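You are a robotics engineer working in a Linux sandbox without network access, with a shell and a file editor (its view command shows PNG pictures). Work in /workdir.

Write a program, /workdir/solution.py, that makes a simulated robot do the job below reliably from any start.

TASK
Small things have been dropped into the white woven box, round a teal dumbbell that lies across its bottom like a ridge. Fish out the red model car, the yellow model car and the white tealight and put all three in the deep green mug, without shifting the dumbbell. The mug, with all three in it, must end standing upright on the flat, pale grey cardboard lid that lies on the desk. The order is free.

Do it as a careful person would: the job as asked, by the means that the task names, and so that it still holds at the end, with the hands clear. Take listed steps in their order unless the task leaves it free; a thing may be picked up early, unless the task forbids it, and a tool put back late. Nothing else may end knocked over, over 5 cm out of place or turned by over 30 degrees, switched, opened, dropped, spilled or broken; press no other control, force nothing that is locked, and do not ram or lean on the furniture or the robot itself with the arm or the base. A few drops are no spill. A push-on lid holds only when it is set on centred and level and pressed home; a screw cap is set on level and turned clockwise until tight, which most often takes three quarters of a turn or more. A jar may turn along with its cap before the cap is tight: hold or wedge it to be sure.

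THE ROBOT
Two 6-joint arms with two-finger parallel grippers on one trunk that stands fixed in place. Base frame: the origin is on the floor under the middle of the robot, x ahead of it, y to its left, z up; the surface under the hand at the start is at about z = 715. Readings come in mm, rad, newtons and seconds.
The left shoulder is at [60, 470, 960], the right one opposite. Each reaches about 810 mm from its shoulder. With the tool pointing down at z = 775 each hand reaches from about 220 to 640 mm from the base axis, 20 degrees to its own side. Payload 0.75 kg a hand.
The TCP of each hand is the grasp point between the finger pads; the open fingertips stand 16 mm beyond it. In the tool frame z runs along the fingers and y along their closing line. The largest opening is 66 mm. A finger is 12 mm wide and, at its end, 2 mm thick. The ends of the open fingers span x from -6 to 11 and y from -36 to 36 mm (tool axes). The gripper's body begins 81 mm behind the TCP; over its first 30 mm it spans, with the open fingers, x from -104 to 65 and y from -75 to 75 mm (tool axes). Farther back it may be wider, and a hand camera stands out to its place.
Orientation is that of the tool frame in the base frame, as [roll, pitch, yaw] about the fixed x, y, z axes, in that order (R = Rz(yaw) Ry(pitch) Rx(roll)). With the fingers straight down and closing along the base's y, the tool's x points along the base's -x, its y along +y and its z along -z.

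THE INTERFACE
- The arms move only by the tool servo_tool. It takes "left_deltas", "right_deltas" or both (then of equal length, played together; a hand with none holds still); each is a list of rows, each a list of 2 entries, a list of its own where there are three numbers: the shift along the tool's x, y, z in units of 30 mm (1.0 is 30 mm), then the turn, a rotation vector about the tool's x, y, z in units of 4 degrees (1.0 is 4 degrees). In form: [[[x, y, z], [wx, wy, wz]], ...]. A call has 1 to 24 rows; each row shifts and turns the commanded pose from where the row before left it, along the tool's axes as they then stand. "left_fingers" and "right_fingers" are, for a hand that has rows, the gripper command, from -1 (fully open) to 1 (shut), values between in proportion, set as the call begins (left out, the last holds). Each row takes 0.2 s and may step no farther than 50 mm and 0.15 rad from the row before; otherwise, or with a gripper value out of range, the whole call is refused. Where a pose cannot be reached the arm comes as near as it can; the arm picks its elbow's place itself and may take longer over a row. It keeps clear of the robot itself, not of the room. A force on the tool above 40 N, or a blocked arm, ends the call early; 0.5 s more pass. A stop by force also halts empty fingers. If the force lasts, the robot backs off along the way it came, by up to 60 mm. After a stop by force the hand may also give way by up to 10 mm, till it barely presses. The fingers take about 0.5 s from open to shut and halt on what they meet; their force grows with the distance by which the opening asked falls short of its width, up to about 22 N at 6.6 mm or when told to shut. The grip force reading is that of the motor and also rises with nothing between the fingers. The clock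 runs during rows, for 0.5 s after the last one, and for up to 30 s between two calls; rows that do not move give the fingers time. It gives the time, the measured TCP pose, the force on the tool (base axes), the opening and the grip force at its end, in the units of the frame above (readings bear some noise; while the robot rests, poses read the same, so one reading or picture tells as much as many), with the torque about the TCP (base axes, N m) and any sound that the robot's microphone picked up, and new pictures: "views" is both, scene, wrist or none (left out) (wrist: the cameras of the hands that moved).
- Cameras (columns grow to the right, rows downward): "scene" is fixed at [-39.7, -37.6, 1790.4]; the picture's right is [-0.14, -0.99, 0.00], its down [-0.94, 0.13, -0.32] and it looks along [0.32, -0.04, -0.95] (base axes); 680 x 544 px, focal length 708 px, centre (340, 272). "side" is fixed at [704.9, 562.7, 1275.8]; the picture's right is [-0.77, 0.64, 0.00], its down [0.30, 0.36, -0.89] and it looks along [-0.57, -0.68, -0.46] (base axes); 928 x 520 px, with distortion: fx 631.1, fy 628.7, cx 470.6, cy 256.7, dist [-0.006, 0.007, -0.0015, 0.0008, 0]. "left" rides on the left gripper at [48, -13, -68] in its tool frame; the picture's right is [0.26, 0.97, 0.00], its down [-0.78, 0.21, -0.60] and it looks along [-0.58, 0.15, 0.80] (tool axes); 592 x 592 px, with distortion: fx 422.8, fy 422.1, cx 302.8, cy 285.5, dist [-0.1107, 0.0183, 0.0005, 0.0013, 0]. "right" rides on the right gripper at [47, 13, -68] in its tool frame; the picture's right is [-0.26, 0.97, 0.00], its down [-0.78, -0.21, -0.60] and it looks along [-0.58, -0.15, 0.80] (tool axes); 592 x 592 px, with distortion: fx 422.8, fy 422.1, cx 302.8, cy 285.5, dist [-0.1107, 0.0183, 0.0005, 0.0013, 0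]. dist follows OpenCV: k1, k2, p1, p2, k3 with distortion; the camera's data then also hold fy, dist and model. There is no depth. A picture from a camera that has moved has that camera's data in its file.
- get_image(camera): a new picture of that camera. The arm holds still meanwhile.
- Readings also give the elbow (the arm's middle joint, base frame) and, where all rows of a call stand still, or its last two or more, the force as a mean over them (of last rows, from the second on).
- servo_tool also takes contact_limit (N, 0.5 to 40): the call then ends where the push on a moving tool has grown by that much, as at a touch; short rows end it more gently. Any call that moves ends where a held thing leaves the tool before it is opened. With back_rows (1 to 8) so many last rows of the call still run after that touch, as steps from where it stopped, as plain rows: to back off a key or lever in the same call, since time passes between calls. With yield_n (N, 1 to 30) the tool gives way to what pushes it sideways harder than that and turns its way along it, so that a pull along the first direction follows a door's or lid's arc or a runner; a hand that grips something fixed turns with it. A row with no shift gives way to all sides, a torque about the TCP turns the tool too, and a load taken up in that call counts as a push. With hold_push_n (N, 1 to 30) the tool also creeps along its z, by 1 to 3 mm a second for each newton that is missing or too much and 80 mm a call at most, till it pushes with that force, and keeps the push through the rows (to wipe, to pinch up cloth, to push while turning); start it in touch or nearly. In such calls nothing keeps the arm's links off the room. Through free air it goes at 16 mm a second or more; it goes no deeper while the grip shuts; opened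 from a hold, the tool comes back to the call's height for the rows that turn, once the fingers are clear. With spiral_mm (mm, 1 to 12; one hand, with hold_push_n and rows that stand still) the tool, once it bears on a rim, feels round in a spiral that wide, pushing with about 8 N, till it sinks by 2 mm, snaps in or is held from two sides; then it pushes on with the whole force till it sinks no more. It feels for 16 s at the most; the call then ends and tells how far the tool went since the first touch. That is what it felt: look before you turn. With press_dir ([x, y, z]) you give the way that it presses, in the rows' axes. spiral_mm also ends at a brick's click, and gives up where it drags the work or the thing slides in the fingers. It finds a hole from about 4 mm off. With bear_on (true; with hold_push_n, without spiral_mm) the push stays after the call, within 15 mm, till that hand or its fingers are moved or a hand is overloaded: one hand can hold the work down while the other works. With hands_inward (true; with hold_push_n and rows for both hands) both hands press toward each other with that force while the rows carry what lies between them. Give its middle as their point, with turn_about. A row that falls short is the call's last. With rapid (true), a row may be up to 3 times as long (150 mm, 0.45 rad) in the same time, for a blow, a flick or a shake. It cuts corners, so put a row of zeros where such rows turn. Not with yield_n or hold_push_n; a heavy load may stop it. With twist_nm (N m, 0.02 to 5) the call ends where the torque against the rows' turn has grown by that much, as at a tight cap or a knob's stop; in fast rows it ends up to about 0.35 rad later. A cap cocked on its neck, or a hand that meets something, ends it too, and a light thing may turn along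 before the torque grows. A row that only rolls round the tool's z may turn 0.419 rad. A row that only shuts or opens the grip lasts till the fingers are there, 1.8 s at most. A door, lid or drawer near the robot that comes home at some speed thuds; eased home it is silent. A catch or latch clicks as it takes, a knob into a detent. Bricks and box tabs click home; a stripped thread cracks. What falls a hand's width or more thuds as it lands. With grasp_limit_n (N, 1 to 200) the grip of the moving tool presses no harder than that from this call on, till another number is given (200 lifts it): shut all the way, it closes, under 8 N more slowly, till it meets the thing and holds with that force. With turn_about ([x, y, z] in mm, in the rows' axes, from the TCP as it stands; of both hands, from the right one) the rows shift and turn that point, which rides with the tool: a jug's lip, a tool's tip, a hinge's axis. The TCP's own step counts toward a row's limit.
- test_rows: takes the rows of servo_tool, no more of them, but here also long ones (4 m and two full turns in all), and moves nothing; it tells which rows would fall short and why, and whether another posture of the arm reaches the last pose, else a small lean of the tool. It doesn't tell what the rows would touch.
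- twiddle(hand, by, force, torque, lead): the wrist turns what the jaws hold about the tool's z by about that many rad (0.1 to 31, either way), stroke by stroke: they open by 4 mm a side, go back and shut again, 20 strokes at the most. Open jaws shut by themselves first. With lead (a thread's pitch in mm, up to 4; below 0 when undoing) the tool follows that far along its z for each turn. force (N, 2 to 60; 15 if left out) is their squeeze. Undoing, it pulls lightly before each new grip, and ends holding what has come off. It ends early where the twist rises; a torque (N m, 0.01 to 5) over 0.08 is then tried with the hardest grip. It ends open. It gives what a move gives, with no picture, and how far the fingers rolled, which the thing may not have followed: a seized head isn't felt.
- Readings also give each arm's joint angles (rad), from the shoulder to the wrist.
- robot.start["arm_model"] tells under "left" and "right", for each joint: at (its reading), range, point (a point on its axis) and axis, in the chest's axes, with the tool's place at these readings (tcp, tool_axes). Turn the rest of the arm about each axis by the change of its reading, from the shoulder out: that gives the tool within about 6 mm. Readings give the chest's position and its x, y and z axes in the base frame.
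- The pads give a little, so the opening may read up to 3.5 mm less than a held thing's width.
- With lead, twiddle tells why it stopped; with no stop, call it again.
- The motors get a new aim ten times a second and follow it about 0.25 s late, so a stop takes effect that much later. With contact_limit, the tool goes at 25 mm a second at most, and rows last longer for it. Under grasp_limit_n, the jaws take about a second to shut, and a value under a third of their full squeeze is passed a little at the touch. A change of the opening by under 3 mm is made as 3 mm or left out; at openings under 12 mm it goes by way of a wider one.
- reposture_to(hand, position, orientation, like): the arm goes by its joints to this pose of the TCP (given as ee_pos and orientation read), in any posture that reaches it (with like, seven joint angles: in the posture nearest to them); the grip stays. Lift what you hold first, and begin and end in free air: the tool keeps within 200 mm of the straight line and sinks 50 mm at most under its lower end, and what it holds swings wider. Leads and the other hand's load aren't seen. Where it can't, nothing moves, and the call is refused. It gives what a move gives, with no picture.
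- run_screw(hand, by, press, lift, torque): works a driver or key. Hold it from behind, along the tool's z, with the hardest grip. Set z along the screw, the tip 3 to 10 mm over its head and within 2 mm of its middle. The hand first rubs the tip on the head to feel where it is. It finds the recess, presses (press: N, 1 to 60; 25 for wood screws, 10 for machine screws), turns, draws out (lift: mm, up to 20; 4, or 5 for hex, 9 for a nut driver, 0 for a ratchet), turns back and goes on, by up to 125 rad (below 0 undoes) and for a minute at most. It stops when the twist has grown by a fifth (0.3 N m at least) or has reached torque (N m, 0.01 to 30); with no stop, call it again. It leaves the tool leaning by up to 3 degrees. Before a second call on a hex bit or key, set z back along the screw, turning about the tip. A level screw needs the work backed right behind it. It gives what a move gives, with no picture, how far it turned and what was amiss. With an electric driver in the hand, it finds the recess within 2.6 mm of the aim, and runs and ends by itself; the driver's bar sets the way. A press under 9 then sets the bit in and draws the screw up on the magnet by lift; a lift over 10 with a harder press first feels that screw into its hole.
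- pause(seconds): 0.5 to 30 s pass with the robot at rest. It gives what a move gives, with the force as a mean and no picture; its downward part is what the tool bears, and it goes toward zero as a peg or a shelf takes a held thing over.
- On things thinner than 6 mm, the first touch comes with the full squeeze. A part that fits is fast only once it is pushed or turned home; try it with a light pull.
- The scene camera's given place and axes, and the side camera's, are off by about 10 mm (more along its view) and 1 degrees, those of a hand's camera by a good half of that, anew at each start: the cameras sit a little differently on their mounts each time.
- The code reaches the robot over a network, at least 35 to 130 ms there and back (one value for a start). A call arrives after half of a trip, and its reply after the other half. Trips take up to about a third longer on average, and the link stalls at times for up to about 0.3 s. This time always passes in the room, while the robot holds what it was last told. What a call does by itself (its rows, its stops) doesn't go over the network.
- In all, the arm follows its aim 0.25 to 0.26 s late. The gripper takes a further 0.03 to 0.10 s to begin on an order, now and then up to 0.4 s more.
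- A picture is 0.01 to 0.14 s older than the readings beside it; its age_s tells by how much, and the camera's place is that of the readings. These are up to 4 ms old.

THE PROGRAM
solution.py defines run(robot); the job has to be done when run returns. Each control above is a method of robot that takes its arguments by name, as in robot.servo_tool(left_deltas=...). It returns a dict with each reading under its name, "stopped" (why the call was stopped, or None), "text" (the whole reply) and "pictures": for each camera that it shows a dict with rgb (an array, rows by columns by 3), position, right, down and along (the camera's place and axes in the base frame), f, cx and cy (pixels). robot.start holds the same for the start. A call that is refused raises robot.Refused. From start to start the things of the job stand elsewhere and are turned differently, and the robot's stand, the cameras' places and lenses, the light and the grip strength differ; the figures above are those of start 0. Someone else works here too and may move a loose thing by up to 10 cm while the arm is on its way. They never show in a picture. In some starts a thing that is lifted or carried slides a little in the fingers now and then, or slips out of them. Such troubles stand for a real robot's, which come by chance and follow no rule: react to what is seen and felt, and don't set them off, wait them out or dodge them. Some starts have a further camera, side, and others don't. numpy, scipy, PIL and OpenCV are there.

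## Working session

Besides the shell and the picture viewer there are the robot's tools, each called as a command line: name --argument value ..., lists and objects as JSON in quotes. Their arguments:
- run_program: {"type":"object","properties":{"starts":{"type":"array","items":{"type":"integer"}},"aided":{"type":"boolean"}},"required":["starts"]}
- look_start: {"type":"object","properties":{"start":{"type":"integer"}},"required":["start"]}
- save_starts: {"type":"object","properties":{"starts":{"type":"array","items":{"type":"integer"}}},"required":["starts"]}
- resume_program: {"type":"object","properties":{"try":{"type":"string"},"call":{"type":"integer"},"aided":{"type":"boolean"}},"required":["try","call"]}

Start 0 reads:
time_s: 0.0
left_ee_pos: [335.6, 113.4, 1022.0]
left_orientation: [3.131, -0.007, 3.14]
left_wrist_force: [-0.3, 0.2, 0.0]
left_torque: [0.03, 0.0, 0.02]
left_gripper_width: 66.0
left_grasp_force: 0.0
left_joint angles: [0.913, 0.328, 0.0, 1.251, 0.0, 1.574, 0.911]
left_elbow: [153.9, 349.1, 1225.0]
right_ee_pos: [413.2, -271.7, 1049.1]
right_orientation: [-3.135, -0.007, 3.141]
right_wrist_force: [-0.6, 0.1, 0.2]
right_torque: [-0.03, 0.06, 0.0]
right_gripper_width: 66.0
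right_grasp_force: 0.0
right_joint angles: [0.511, 0.162, 0.0, 1.401, -0.002, 1.588, 0.511]
right_elbow: [153.0, -418.0, 1247.0]
chest position: [0.1, 0.1, 959.8]
chest axes: [[1.0, 0.0, 0.0], [0.0, 1.0, 0.0], [0.0, 0.0, 1.0]]
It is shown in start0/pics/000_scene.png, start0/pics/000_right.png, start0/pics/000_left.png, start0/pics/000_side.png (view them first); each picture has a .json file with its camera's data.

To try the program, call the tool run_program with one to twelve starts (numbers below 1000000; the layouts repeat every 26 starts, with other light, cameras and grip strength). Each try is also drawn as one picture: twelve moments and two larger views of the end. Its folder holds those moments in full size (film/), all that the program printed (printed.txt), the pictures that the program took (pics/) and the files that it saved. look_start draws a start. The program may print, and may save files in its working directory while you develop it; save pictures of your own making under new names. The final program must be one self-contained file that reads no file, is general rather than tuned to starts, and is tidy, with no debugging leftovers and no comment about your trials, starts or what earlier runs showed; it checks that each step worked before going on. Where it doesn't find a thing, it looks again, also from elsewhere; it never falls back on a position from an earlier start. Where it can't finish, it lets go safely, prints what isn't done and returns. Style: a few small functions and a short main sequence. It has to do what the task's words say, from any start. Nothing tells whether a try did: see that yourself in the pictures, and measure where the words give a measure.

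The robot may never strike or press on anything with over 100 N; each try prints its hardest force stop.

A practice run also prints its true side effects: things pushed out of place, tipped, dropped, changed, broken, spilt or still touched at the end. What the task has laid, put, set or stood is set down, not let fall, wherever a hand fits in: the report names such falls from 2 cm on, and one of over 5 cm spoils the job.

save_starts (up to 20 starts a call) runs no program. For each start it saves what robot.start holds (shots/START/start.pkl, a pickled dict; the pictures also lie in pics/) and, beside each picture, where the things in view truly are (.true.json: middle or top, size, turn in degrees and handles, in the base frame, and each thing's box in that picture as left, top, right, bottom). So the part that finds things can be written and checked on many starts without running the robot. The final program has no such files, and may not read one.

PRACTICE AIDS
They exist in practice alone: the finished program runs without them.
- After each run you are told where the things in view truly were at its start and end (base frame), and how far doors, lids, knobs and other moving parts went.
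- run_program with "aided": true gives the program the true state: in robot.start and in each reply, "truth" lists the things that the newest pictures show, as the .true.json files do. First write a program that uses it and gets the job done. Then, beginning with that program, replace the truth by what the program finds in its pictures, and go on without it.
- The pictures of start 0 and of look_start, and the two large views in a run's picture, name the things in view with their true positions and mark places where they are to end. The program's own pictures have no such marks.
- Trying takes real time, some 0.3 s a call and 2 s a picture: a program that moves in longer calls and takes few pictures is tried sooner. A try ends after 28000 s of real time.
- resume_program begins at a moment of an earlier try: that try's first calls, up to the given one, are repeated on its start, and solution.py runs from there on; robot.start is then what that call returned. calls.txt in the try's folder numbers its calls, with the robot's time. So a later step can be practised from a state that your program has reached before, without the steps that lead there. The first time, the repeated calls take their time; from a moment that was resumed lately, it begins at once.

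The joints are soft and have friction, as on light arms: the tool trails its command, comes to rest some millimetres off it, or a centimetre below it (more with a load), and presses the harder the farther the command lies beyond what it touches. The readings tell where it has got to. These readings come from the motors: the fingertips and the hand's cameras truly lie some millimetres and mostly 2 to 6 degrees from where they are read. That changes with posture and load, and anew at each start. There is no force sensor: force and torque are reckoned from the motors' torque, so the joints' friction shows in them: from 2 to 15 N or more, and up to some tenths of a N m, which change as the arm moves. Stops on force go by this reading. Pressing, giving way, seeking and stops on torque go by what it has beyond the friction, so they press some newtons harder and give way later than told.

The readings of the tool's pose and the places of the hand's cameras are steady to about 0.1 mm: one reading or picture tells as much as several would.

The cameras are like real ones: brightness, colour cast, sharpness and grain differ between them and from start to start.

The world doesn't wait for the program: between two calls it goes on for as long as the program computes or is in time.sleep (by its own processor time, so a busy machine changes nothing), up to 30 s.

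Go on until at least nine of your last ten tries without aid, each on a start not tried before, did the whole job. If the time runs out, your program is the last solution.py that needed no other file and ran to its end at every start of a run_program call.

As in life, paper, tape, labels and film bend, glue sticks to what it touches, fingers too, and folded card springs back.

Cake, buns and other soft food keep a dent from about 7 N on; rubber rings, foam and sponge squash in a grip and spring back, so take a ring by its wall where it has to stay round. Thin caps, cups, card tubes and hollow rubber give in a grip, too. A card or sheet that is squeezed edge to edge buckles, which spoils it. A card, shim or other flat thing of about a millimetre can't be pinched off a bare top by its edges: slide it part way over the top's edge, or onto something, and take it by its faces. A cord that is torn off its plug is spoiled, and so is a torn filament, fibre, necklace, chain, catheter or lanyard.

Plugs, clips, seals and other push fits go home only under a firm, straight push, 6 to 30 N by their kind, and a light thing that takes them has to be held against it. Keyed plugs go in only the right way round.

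```bash
cd /workdir; ls -laR . | head -60; for f in start0/pics/*.json; do echo $f; cat $f; echo; done; nproc; free -g; python3 -c "import cv2, numpy, scipy; print(cv2.__version__, numpy.__version__, scipy.__version__)"; pip list 2>/dev/null
```

```text
.:
total 16
drwxr-xr-x  4 agent agent 4096 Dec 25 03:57 .
drwxr-xr-x 22 root  root  4096 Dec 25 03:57 ..
drwxr-xr-x  2 agent agent 4096 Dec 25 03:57 pics
drwxr-xr-x  3 agent agent 4096 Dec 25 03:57 start0

./pics:
total 8
drwxr-xr-x 2 agent agent 4096 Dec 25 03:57 .
drwxr-xr-x 4 agent agent 4096 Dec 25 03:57 ..

./start0:
total 12
drwxr-xr-x 3 agent agent 4096 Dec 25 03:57 .
drwxr-xr-x 4 agent agent 4096 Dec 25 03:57 ..
drwxr-xr-x 2 agent agent 4096 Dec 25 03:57 pics

./start0/pics:
total 2076
drwxr-xr-x 2 agent agent   4096 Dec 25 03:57 .
drwxr-xr-x 3 agent agent   4096 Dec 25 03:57 ..
-rw-r--r-- 1 agent agent    272 Jan  1  1970 000_left.json
-rw-r--r-- 1 agent agent 437052 Jan  1  1970 000_left.png
-rw-r--r-- 1 agent agent    276 Jan  1  1970 000_right.json
-rw-r--r-- 1 agent agent 393396 Jan  1  1970 000_right.png
-rw-r--r-- 1 agent agent    195 Jan  1  1970 000_scene.json
-rw-r--r-- 1 agent agent 495393 Jan  1  1970 000_scene.png
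-rw-r--r-- 1 agent agent    271 Jan  1  1970 000_side.json
-rw-r--r-- 1 agent agent 767899 Jan  1  1970 000_side.png
start0/pics/000_left.json
{"position": [288.8, 99.0, 1090.9], "right": [-0.2542, 0.9671, 0.0116], "down": [0.7803, 0.198, 0.5933], "along": [0.5714, 0.1599, -0.8049], "f": 422.8, "cx": 302.8, "cy": 285.5, "fy": 422.1, "dist": [-0.1107, 0.0183, 0.0005, 0.0013, 0], "model": "radial", "age_s": 0.037}
start0/pics/000_right.json
{"position": [365.3, -258.7, 1117.0], "right": [0.2551, 0.9668, -0.008], "down": [0.7801, -0.2009, 0.5925], "along": [0.5712, -0.1574, -0.8056], "f": 422.8, "cx": 302.8, "cy": 285.5, "fy": 422.1, "dist": [-0.1107, 0.0183, 0.0005, 0.0013, 0], "model": "radial", "age_s": 0.023}
start0/pics/000_scene.json
{"position": [-39.7, -37.6, 1790.4], "right": [-0.138, -0.9904, 0.0], "down": [-0.9379, 0.1307, -0.3214], "along": [0.3183, -0.0443, -0.947], "f": 708.2, "cx": 340.0, "cy": 272.0, "age_s": 0.081}
start0/pics/000_side.json
{"position": [704.9, 562.7, 1275.8], "right": [-0.7658, 0.643, 0.0], "down": [0.2985, 0.3555, -0.8857], "along": [-0.5696, -0.6783, -0.4642], "f": 631.1, "cx": 470.6, "cy": 256.7, "fy": 628.7, "dist": [-0.006, 0.007, -0.0015, 0.0008, 0], "model": "radial", "age_s": 0.06}
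2
               total        used        free      shared  buff/cache   available
Mem:               3           0           3           0           0           3
Swap:              0           0           0
4.12.0 2.3.5 1.16.1
```

View /workdir/start0/pics/000_scene.png

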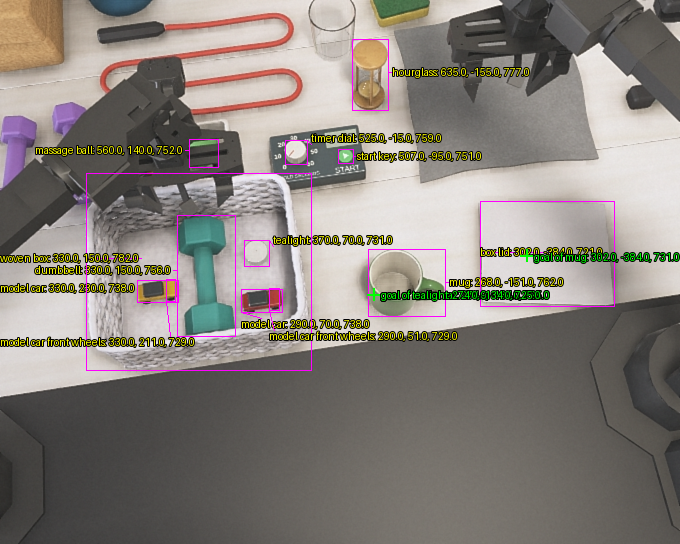

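View /workdir/start0/pics/000_right.png

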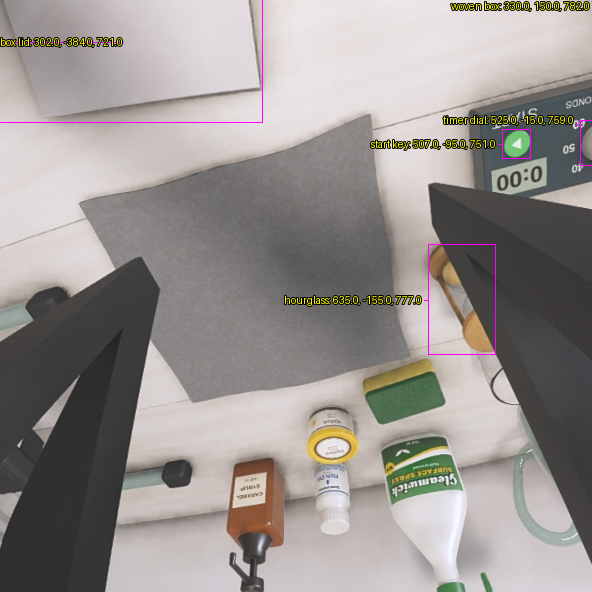

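View /workdir/start0/pics/000_left.png

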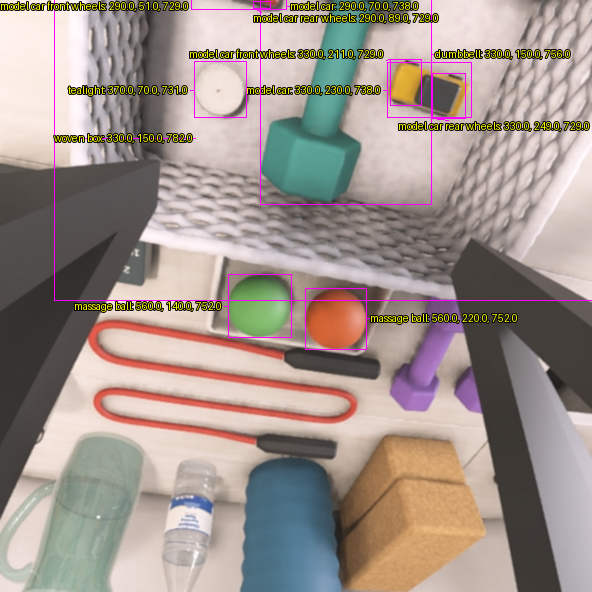

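View /workdir/start0/pics/000_side.png

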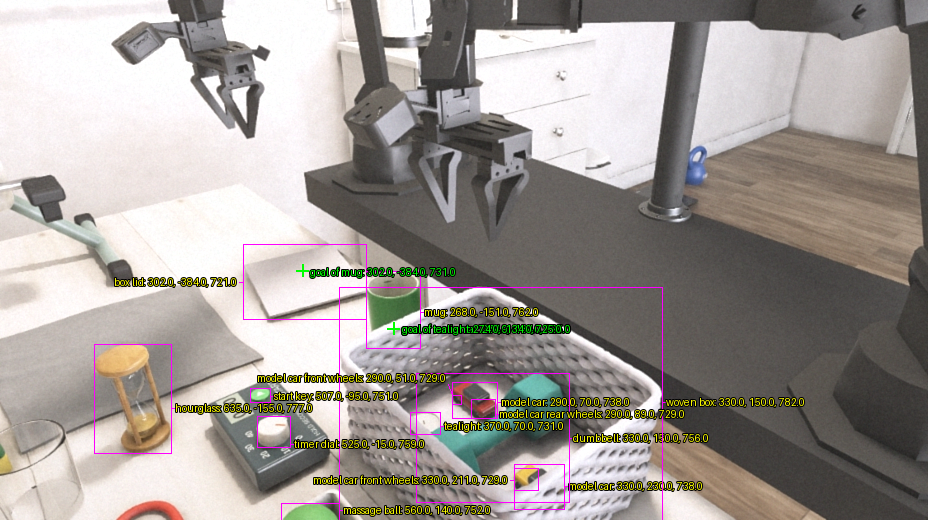

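save_starts --starts '[0,1,2,3,4,5,6,7,8,9,10,11,12]'

```text
shots/0: start.pkl, pics/000_scene.true.json, pics/000_right.true.json, pics/000_left.true.json, pics/000_side.true.json
shots/1: start.pkl, pics/000_scene.true.json, pics/000_right.true.json, pics/000_left.true.json, pics/000_side.true.json
shots/2: start.pkl, pics/000_scene.true.json, pics/000_right.true.json, pics/000_left.true.json, pics/000_side.true.json
shots/3: start.pkl, pics/000_scene.true.json, pics/000_right.true.json, pics/000_left.true.json, pics/000_side.true.json
shots/4: start.pkl, pics/000_scene.true.json, pics/000_right.true.json, pics/000_left.true.json, pics/000_side.true.json
shots/5: start.pkl, pics/000_scene.true.json, pics/000_right.true.json, pics/000_left.true.json, pics/000_side.true.json
shots/6: start.pkl, pics/000_scene.true.json, pics/000_right.true.json, pics/000_left.true.json, pics/000_side.true.json
shots/7: start.pkl, pics/000_scene.true.json, pics/000_right.true.json, pics/000_left.true.json, pics/000_side.true.json
shots/8: start.pkl, pics/000_scene.true.json, pics/000_right.true.json, pics/000_left.true.json, pics/000_side.true.json
shots/9: start.pkl, pics/000_scene.true.json, pics/000_right.true.json, pics/000_left.true.json, pics/000_side.true.json
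shots/10: start.pkl, pics/000_scene.true.json, pics/000_right.true.json, pics/000_left.true.json, pics/000_side.true.json
shots/11: start.pkl, pics/000_scene.true.json, pics/000_right.true.json, pics/000_left.true.json, pics/000_side.true.json
shots/12: start.pkl, pics/000_scene.true.json, pics/000_right.true.json, pics/000_left.true.json, pics/000_side.true.json
```

save_starts --starts '[13,14,15,16,17,18,19,20,21,22,23,24,25]'

```text
shots/13: start.pkl, pics/000_scene.true.json, pics/000_right.true.json, pics/000_left.true.json, pics/000_side.true.json
shots/14: start.pkl, pics/000_scene.true.json, pics/000_right.true.json, pics/000_left.true.json, pics/000_side.true.json
shots/15: start.pkl, pics/000_scene.true.json, pics/000_right.true.json, pics/000_left.true.json, pics/000_side.true.json
shots/16: start.pkl, pics/000_scene.true.json, pics/000_right.true.json, pics/000_left.true.json, pics/000_side.true.json
shots/17: start.pkl, pics/000_scene.true.json, pics/000_right.true.json, pics/000_left.true.json, pics/000_side.true.json
shots/18: start.pkl, pics/000_scene.true.json, pics/000_right.true.json, pics/000_left.true.json, pics/000_side.true.json
shots/19: start.pkl, pics/000_scene.true.json, pics/000_right.true.json, pics/000_left.true.json, pics/000_side.true.json
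shots/20: start.pkl, pics/000_scene.true.json, pics/000_right.true.json, pics/000_left.true.json, pics/000_side.true.json
shots/21: start.pkl, pics/000_scene.true.json, pics/000_right.true.json, pics/000_left.true.json, pics/000_side.true.json
shots/22: start.pkl, pics/000_scene.true.json, pics/000_right.true.json, pics/000_left.true.json, pics/000_side.true.json
shots/23: start.pkl, pics/000_scene.true.json, pics/000_right.true.json, pics/000_left.true.json, pics/000_side.true.json
shots/24: start.pkl, pics/000_scene.true.json, pics/000_right.true.json, pics/000_left.true.json, pics/000_side.true.json
shots/25: start.pkl, pics/000_scene.true.json, pics/000_right.true.json, pics/000_left.true.json, pics/000_side.true.json
```

```bash
cd /workdir; ls shots/0 shots/0/pics; cat shots/0/pics/000_scene.true.json; echo; python3 -c "
import pickle
s=pickle.load(open('shots/0/start.pkl','rb'))
for k,v in s.items():
    if k=='pictures':
        for c,p in v.items(): print(c,{a:(b if a!='rgb' else b.shape) for a,b in p.items()})
    else: print(k,repr(v))
"; python3 -c "import torch" ; python3 -c "import sklearn"; python3 -c "import matplotlib"; python3 -c "import numba"; python3 --version; which gcc g++ cc
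```

```text
shots/0:
pics
start.pkl

shots/0/pics:
000_left.json
000_left.png
000_left.true.json
000_right.json
000_right.png
000_right.true.json
000_scene.json
000_scene.png
000_scene.true.json
000_side.json
000_side.png
000_side.true.json
{"time_s": 0.0, "things": [{"name": "model car", "centre": [330.0, 230.0, 738.0], "size": [62.0, 28.0, 22.0], "yaw": -90.0, "tilt": 0, "foot_top_z": [727.0, 749.0], "box": [137, 280, 178, 302]}, {"name": "mug", "centre": [268.0, -151.0, 762.0], "size": [116.0, 78.0, 95.0], "yaw": -110.0, "tilt": 0, "foot_top_z": [715.0, 810.0], "handles": [[250.0, -201.0, 770.0]], "box": [368, 249, 445, 316]}, {"name": "model car", "centre": [290.0, 70.0, 738.0], "size": [62.0, 28.0, 22.0], "yaw": -90.0, "tilt": 0, "foot_top_z": [727.0, 749.0], "box": [241, 289, 282, 312]}, {"name": "tealight", "centre": [370.0, 70.0, 731.0], "size": [38.0, 38.0, 17.0], "yaw": -90.0, "tilt": 0, "foot_top_z": [723.0, 740.0], "box": [244, 240, 269, 266]}, {"name": "box lid", "centre": [302.0, -384.0, 721.0], "size": [172.0, 202.0, 13.0], "yaw": -11.0, "tilt": 0, "foot_top_z": [715.0, 728.0], "box": [480, 201, 614, 306]}, {"name": "dumbbell", "centre": [330.0, 150.0, 756.0], "size": [187.0, 74.0, 65.0], "yaw": 0.0, "tilt": 0, "foot_top_z": [723.0, 788.0], "handles": [[330.0, 150.0, 756.0]], "box": [177, 215, 235, 336]}, {"name": "woven box", "centre": [330.0, 150.0, 782.0], "size": [300.0, 240.0, 135.0], "yaw": -90.0, "tilt": 0, "foot_top_z": [715.0, 850.0], "box": [86, 173, 311, 370]}, {"name": "model car rear wheels", "centre": [290.0, 89.0, 729.0], "moves": "turns", "axis": [1.0, 0.0, 0.0], "pivot": [290.0, 89.0, 729.0], "now": -0.0, "shut_open": [0.0, 360.0]}, {"name": "model car front wheels", "centre": [290.0, 51.0, 729.0], "moves": "turns", "axis": [1.0, 0.0, 0.0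], "pivot": [290.0, 51.0, 729.0], "now": -0.0, "shut_open": [0.0, 360.0], "box": [269, 288, 279, 310]}, {"name": "model car front wheels", "centre": [330.0, 211.0, 729.0], "moves": "turns", "axis": [1.0, 0.0, 0.0], "pivot": [330.0, 211.0, 729.0], "now": -0.0, "shut_open": [0.0, 360.0], "box": [166, 279, 175, 301]}, {"name": "model car rear wheels", "centre": [330.0, 249.0, 729.0], "moves": "turns", "axis": [1.0, 0.0, 0.0], "pivot": [330.0, 249.0, 729.0], "now": -0.0, "shut_open": [0.0, 360.0]}, {"name": "timer dial", "centre": [525.0, -15.0, 759.0], "handles": [[525.0, -15.0, 760.0]], "moves": "turns", "axis": [0.0, 0.0, -1.0], "pivot": [525.0, -15.0, 750.0], "now": 0.0, "shut_open": [0.0, 270.0], "box": [285, 140, 307, 164]}, {"name": "massage ball", "centre": [560.0, 140.0, 752.0], "size": [63.0, 63.0, 63.0], "yaw": -90.0, "tilt": 0, "foot_top_z": [721.0, 784.0], "box": [189, 139, 218, 167]}, {"name": "start key", "centre": [507.0, -95.0, 751.0], "handles": [[507.0, -95.0, 754.0]], "moves": "slides", "axis": [0.0, 0.0, -1.0], "now": -0.0, "shut_open": [0.0, 2.0], "box": [338, 149, 353, 163]}, {"name": "massage ball", "centre": [560.0, 220.0, 752.0], "size": [63.0, 63.0, 63.0], "yaw": -90.0, "tilt": 0, "foot_top_z": [721.0, 784.0]}, {"name": "hourglass", "centre": [635.0, -155.0, 777.0], "size": [56.0, 56.0, 125.0], "yaw": -90.0, "tilt": 0, "foot_top_z": [715.0, 840.0], "box": [352, 39, 388, 110]}]}
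stopped None
text 'time_s: 0.0\nleft_ee_pos: [335.6, 113.4, 1022.0]\nleft_orientation: [3.131, -0.007, 3.14]\nleft_wrist_force: [-0.3, 0.2, 0.0]\nleft_torque: [0.03, 0.0, 0.02]\nleft_gripper_width: 66.0\nleft_grasp_force: 0.0\nleft_joint angles: [0.913, 0.328, 0.0, 1.251, 0.0, 1.574, 0.911]\nleft_elbow: [153.9, 349.1, 1225.0]\nright_ee_pos: [413.2, -271.7, 1049.1]\nright_orientation: [-3.135, -0.007, 3.141]\nright_wrist_force: [-0.6, 0.1, 0.2]\nright_torque: [-0.03, 0.06, 0.0]\nright_gripper_width: 66.0\nright_grasp_force: 0.0\nright_joint angles: [0.511, 0.162, 0.0, 1.401, -0.002, 1.588, 0.511]\nright_elbow: [153.0, -418.0, 1247.0]\nchest position: [0.1, 0.1, 959.8]\nchest axes: [[1.0, 0.0, 0.0], [0.0, 1.0, 0.0], [0.0, 0.0, 1.0]]'
time_s 0.0
left_ee_pos [335.6, 113.4, 1022.0]
left_orientation [3.131, -0.007, 3.14]
left_wrist_force [-0.3, 0.2, 0.0]
left_torque [0.03, 0.0, 0.02]
left_gripper_width 66.0
left_grasp_force 0.0
left_joint angles [0.913, 0.328, 0.0, 1.251, 0.0, 1.574, 0.911]
left_elbow [153.9, 349.1, 1225.0]
right_ee_pos [413.2, -271.7, 1049.1]
right_orientation [-3.135, -0.007, 3.141]
right_wrist_force [-0.6, 0.1, 0.2]
right_torque [-0.03, 0.06, 0.0]
right_gripper_width 66.0
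right_grasp_force 0.0
right_joint angles [0.511, 0.162, 0.0, 1.401, -0.002, 1.588, 0.511]
right_elbow [153.0, -418.0, 1247.0]
chest position [0.1, 0.1, 959.8]
chest axes [[1.0, 0.0, 0.0], [0.0, 1.0, 0.0], [0.0, 0.0, 1.0]]
scene {'position': array([ -39.7,  -37.6, 1790.4]), 'right': array([-0.138 , -0.9904,  0.    ]), 'down': array([-0.9379,  0.1307, -0.3214]), 'along': array([ 0.3183, -0.0443, -0.947 ]), 'f': 708.2, 'cx': 340.0, 'cy': 272.0, 'age_s': 0.081, 'rgb': (544, 680, 3)}
right {'position': array([ 365.3, -258.7, 1117. ]), 'right': array([ 0.2551,  0.9668, -0.008 ]), 'down': array([ 0.7801, -0.2009,  0.5925]), 'along': array([ 0.5712, -0.1574, -0.8056]), 'f': 422.8, 'cx': 302.8, 'cy': 285.5, 'fy': 422.1, 'dist': array([-0.1107,  0.0183,  0.0005,  0.0013,  0.    ]), 'model': 'radial', 'age_s': 0.023, 'rgb': (592, 592, 3)}
left {'position': array([ 288.8,   99. , 1090.9]), 'right': array([-0.2542,  0.9671,  0.0116]), 'down': array([0.7803, 0.198 , 0.5933]), 'along': array([ 0.5714,  0.1599, -0.8049]), 'f': 422.8, 'cx': 302.8, 'cy': 285.5, 'fy': 422.1, 'dist': array([-0.1107,  0.0183,  0.0005,  0.0013,  0.    ]), 'model': 'radial', 'age_s': 0.037, 'rgb': (592, 592, 3)}
side {'position': array([ 704.9,  562.7, 1275.8]), 'right': array([-0.7658,  0.643 ,  0.    ]), 'down': array([ 0.2985,  0.3555, -0.8857]), 'along': array([-0.5696, -0.6783, -0.4642]), 'f': 631.1, 'cx': 470.6, 'cy': 256.7, 'fy': 628.7, 'dist': array([-0.006 ,  0.007 , -0.0015,  0.0008,  0.    ]), 'model': 'radial', 'age_s': 0.06, 'rgb': (520, 928, 3)}
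arm_model {'left': {'at': [0.91298, 0.32847, 0.0, 1.25192, 0.00035, 1.57394, 0.91036], 'range': [[-3.05433, 3.05433], [-1.81514, 1.22173], [0.0, 0.0], [0.03491, 3.10669], [-3.05433, 3.05433], [-1.8326, 2.19911], [-3.05433, 3.05433]], 'point': [[60.0, 470.0, -48.0], [60.0, 470.0, 0.0], [60.0, 470.0, 0.0], [153.6, 348.8, 264.7], [275.9, 190.5, 262.8], [337.0, 111.4, 261.8], [336.2, 112.5, 157.1]], 'axis': [[0.0, 0.0, -1.0], [0.7913, 0.6114, 0.0], [0.0, 0.0, 0.0], [0.7913, 0.6114, 0.0], [-0.6114, 0.7913, 0.0097], [0.7913, 0.6114, -0.0004], [0.0082, -0.01, 0.9999]], 'slides': [False, False, False, False, False, False, False], 'tcp': [335.5, 113.4, 62.1], 'tool_axes': [[-1.0, 0.0018, 0.0074], [0.0019, 0.9999, 0.0099], [-0.0074, 0.01, -0.9999]]}, 'right': {'at': [0.51208, 0.16162, 0.0, 1.40167, -0.00157, 1.58877, 0.51068], 'range': [[-3.05433, 3.05433], [-1.81514, 1.22173], [0.0, 0.0], [0.03491, 3.10669], [-3.05433, 3.05433], [-1.8326, 2.19911], [-3.05433, 3.05433]], 'point': [[60.0, -470.0, -48.1], [60.0, -470.0, 0.0], [60.0, -470.0, 0.0], [153.3, -417.5, 286.5], [327.7, -319.6, 288.0], [414.8, -270.6, 288.7], [414.0, -271.2, 184.0]], 'axis': [[0.0, 0.0, 1.0], [-0.49, 0.8717, 0.0], [0.0, 0.0, 0.0], [-0.49, 0.8717, 0.0], [0.8717, 0.49, 0.0074], [-0.49, 0.8717, -0.0016], [-0.0083, -0.0065, -0.9999]], 'slides': [False, False, False, False, False, False, False], 'tcp': [413.2, -271.9, 89.0], 'tool_axes': [[-1.0, -0.0006, 0.0075], [-0.0007, 1.0, -0.0065], [-0.0075, -0.0065, -1.0]]}}
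Python 3.13.15Traceback (most recent call last):
  File "<string>", line 1, in <module>
    import torch
ModuleNotFoundError: No module named 'torch'
Traceback (most recent call last):
  File "<string>", line 1, in <module>
    import sklearn
ModuleNotFoundError: No module named 'sklearn'
Traceback (most recent call last):
  File "<string>", line 1, in <module>
    import matplotlib
ModuleNotFoundError: No module named 'matplotlib'
Traceback (most recent call last):
  File "<string>", line 1, in <module>
    import numba
ModuleNotFoundError: No module named 'numba'
which: no gcc in (/usr/local/sbin:/usr/local/bin:/usr/sbin:/usr/bin:/sbin:/bin)
which: no g++ in (/usr/local/sbin:/usr/local/bin:/usr/sbin:/usr/bin:/sbin:/bin)
which: no cc in (/usr/local/sbin:/usr/local/bin:/usr/sbin:/usr/bin:/sbin:/bin)
```

```bash
cd /workdir; mkdir -p tmp; cat > mont.py <<'E'
import pickle,sys,cv2,numpy as np
def load(i): return pickle.load(open(f'shots/{i}/start.pkl','rb'))
def mont(ims,cols,name,scale=1):
    h=max(i.shape[0] for i in ims); w=max(i.shape[1] for i in ims)
    rows=(len(ims)+cols-1)//cols
    M=np.zeros((rows*h,cols*w,3),np.uint8)
    for k,im in enumerate(ims):
        M[k//cols*h:k//cols*h+im.shape[0],k%cols*w:k%cols*w+im.shape[1]]=im
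    if scale!=1: M=cv2.resize(M,None,fx=scale,fy=scale,interpolation=cv2.INTER_AREA if scale<1 else cv2.INTER_CUBIC)
    cv2.imwrite(name,M[...,::-1])
def lab(im,t):
    im=np.ascontiguousarray(im).copy(); cv2.putText(im,str(t),(5,25),0,0.8,(255,0,255),2); return im
if __name__=='__main__':
    for g in range(3):
        ims=[lab(load(i)['pictures']['scene']['rgb'],i) for i in range(g*9,min(26,g*9+9))]
        mont(ims,3,f'tmp/scenes{g}.png')
E
python3 mont.py
```

```text
(no output)
```

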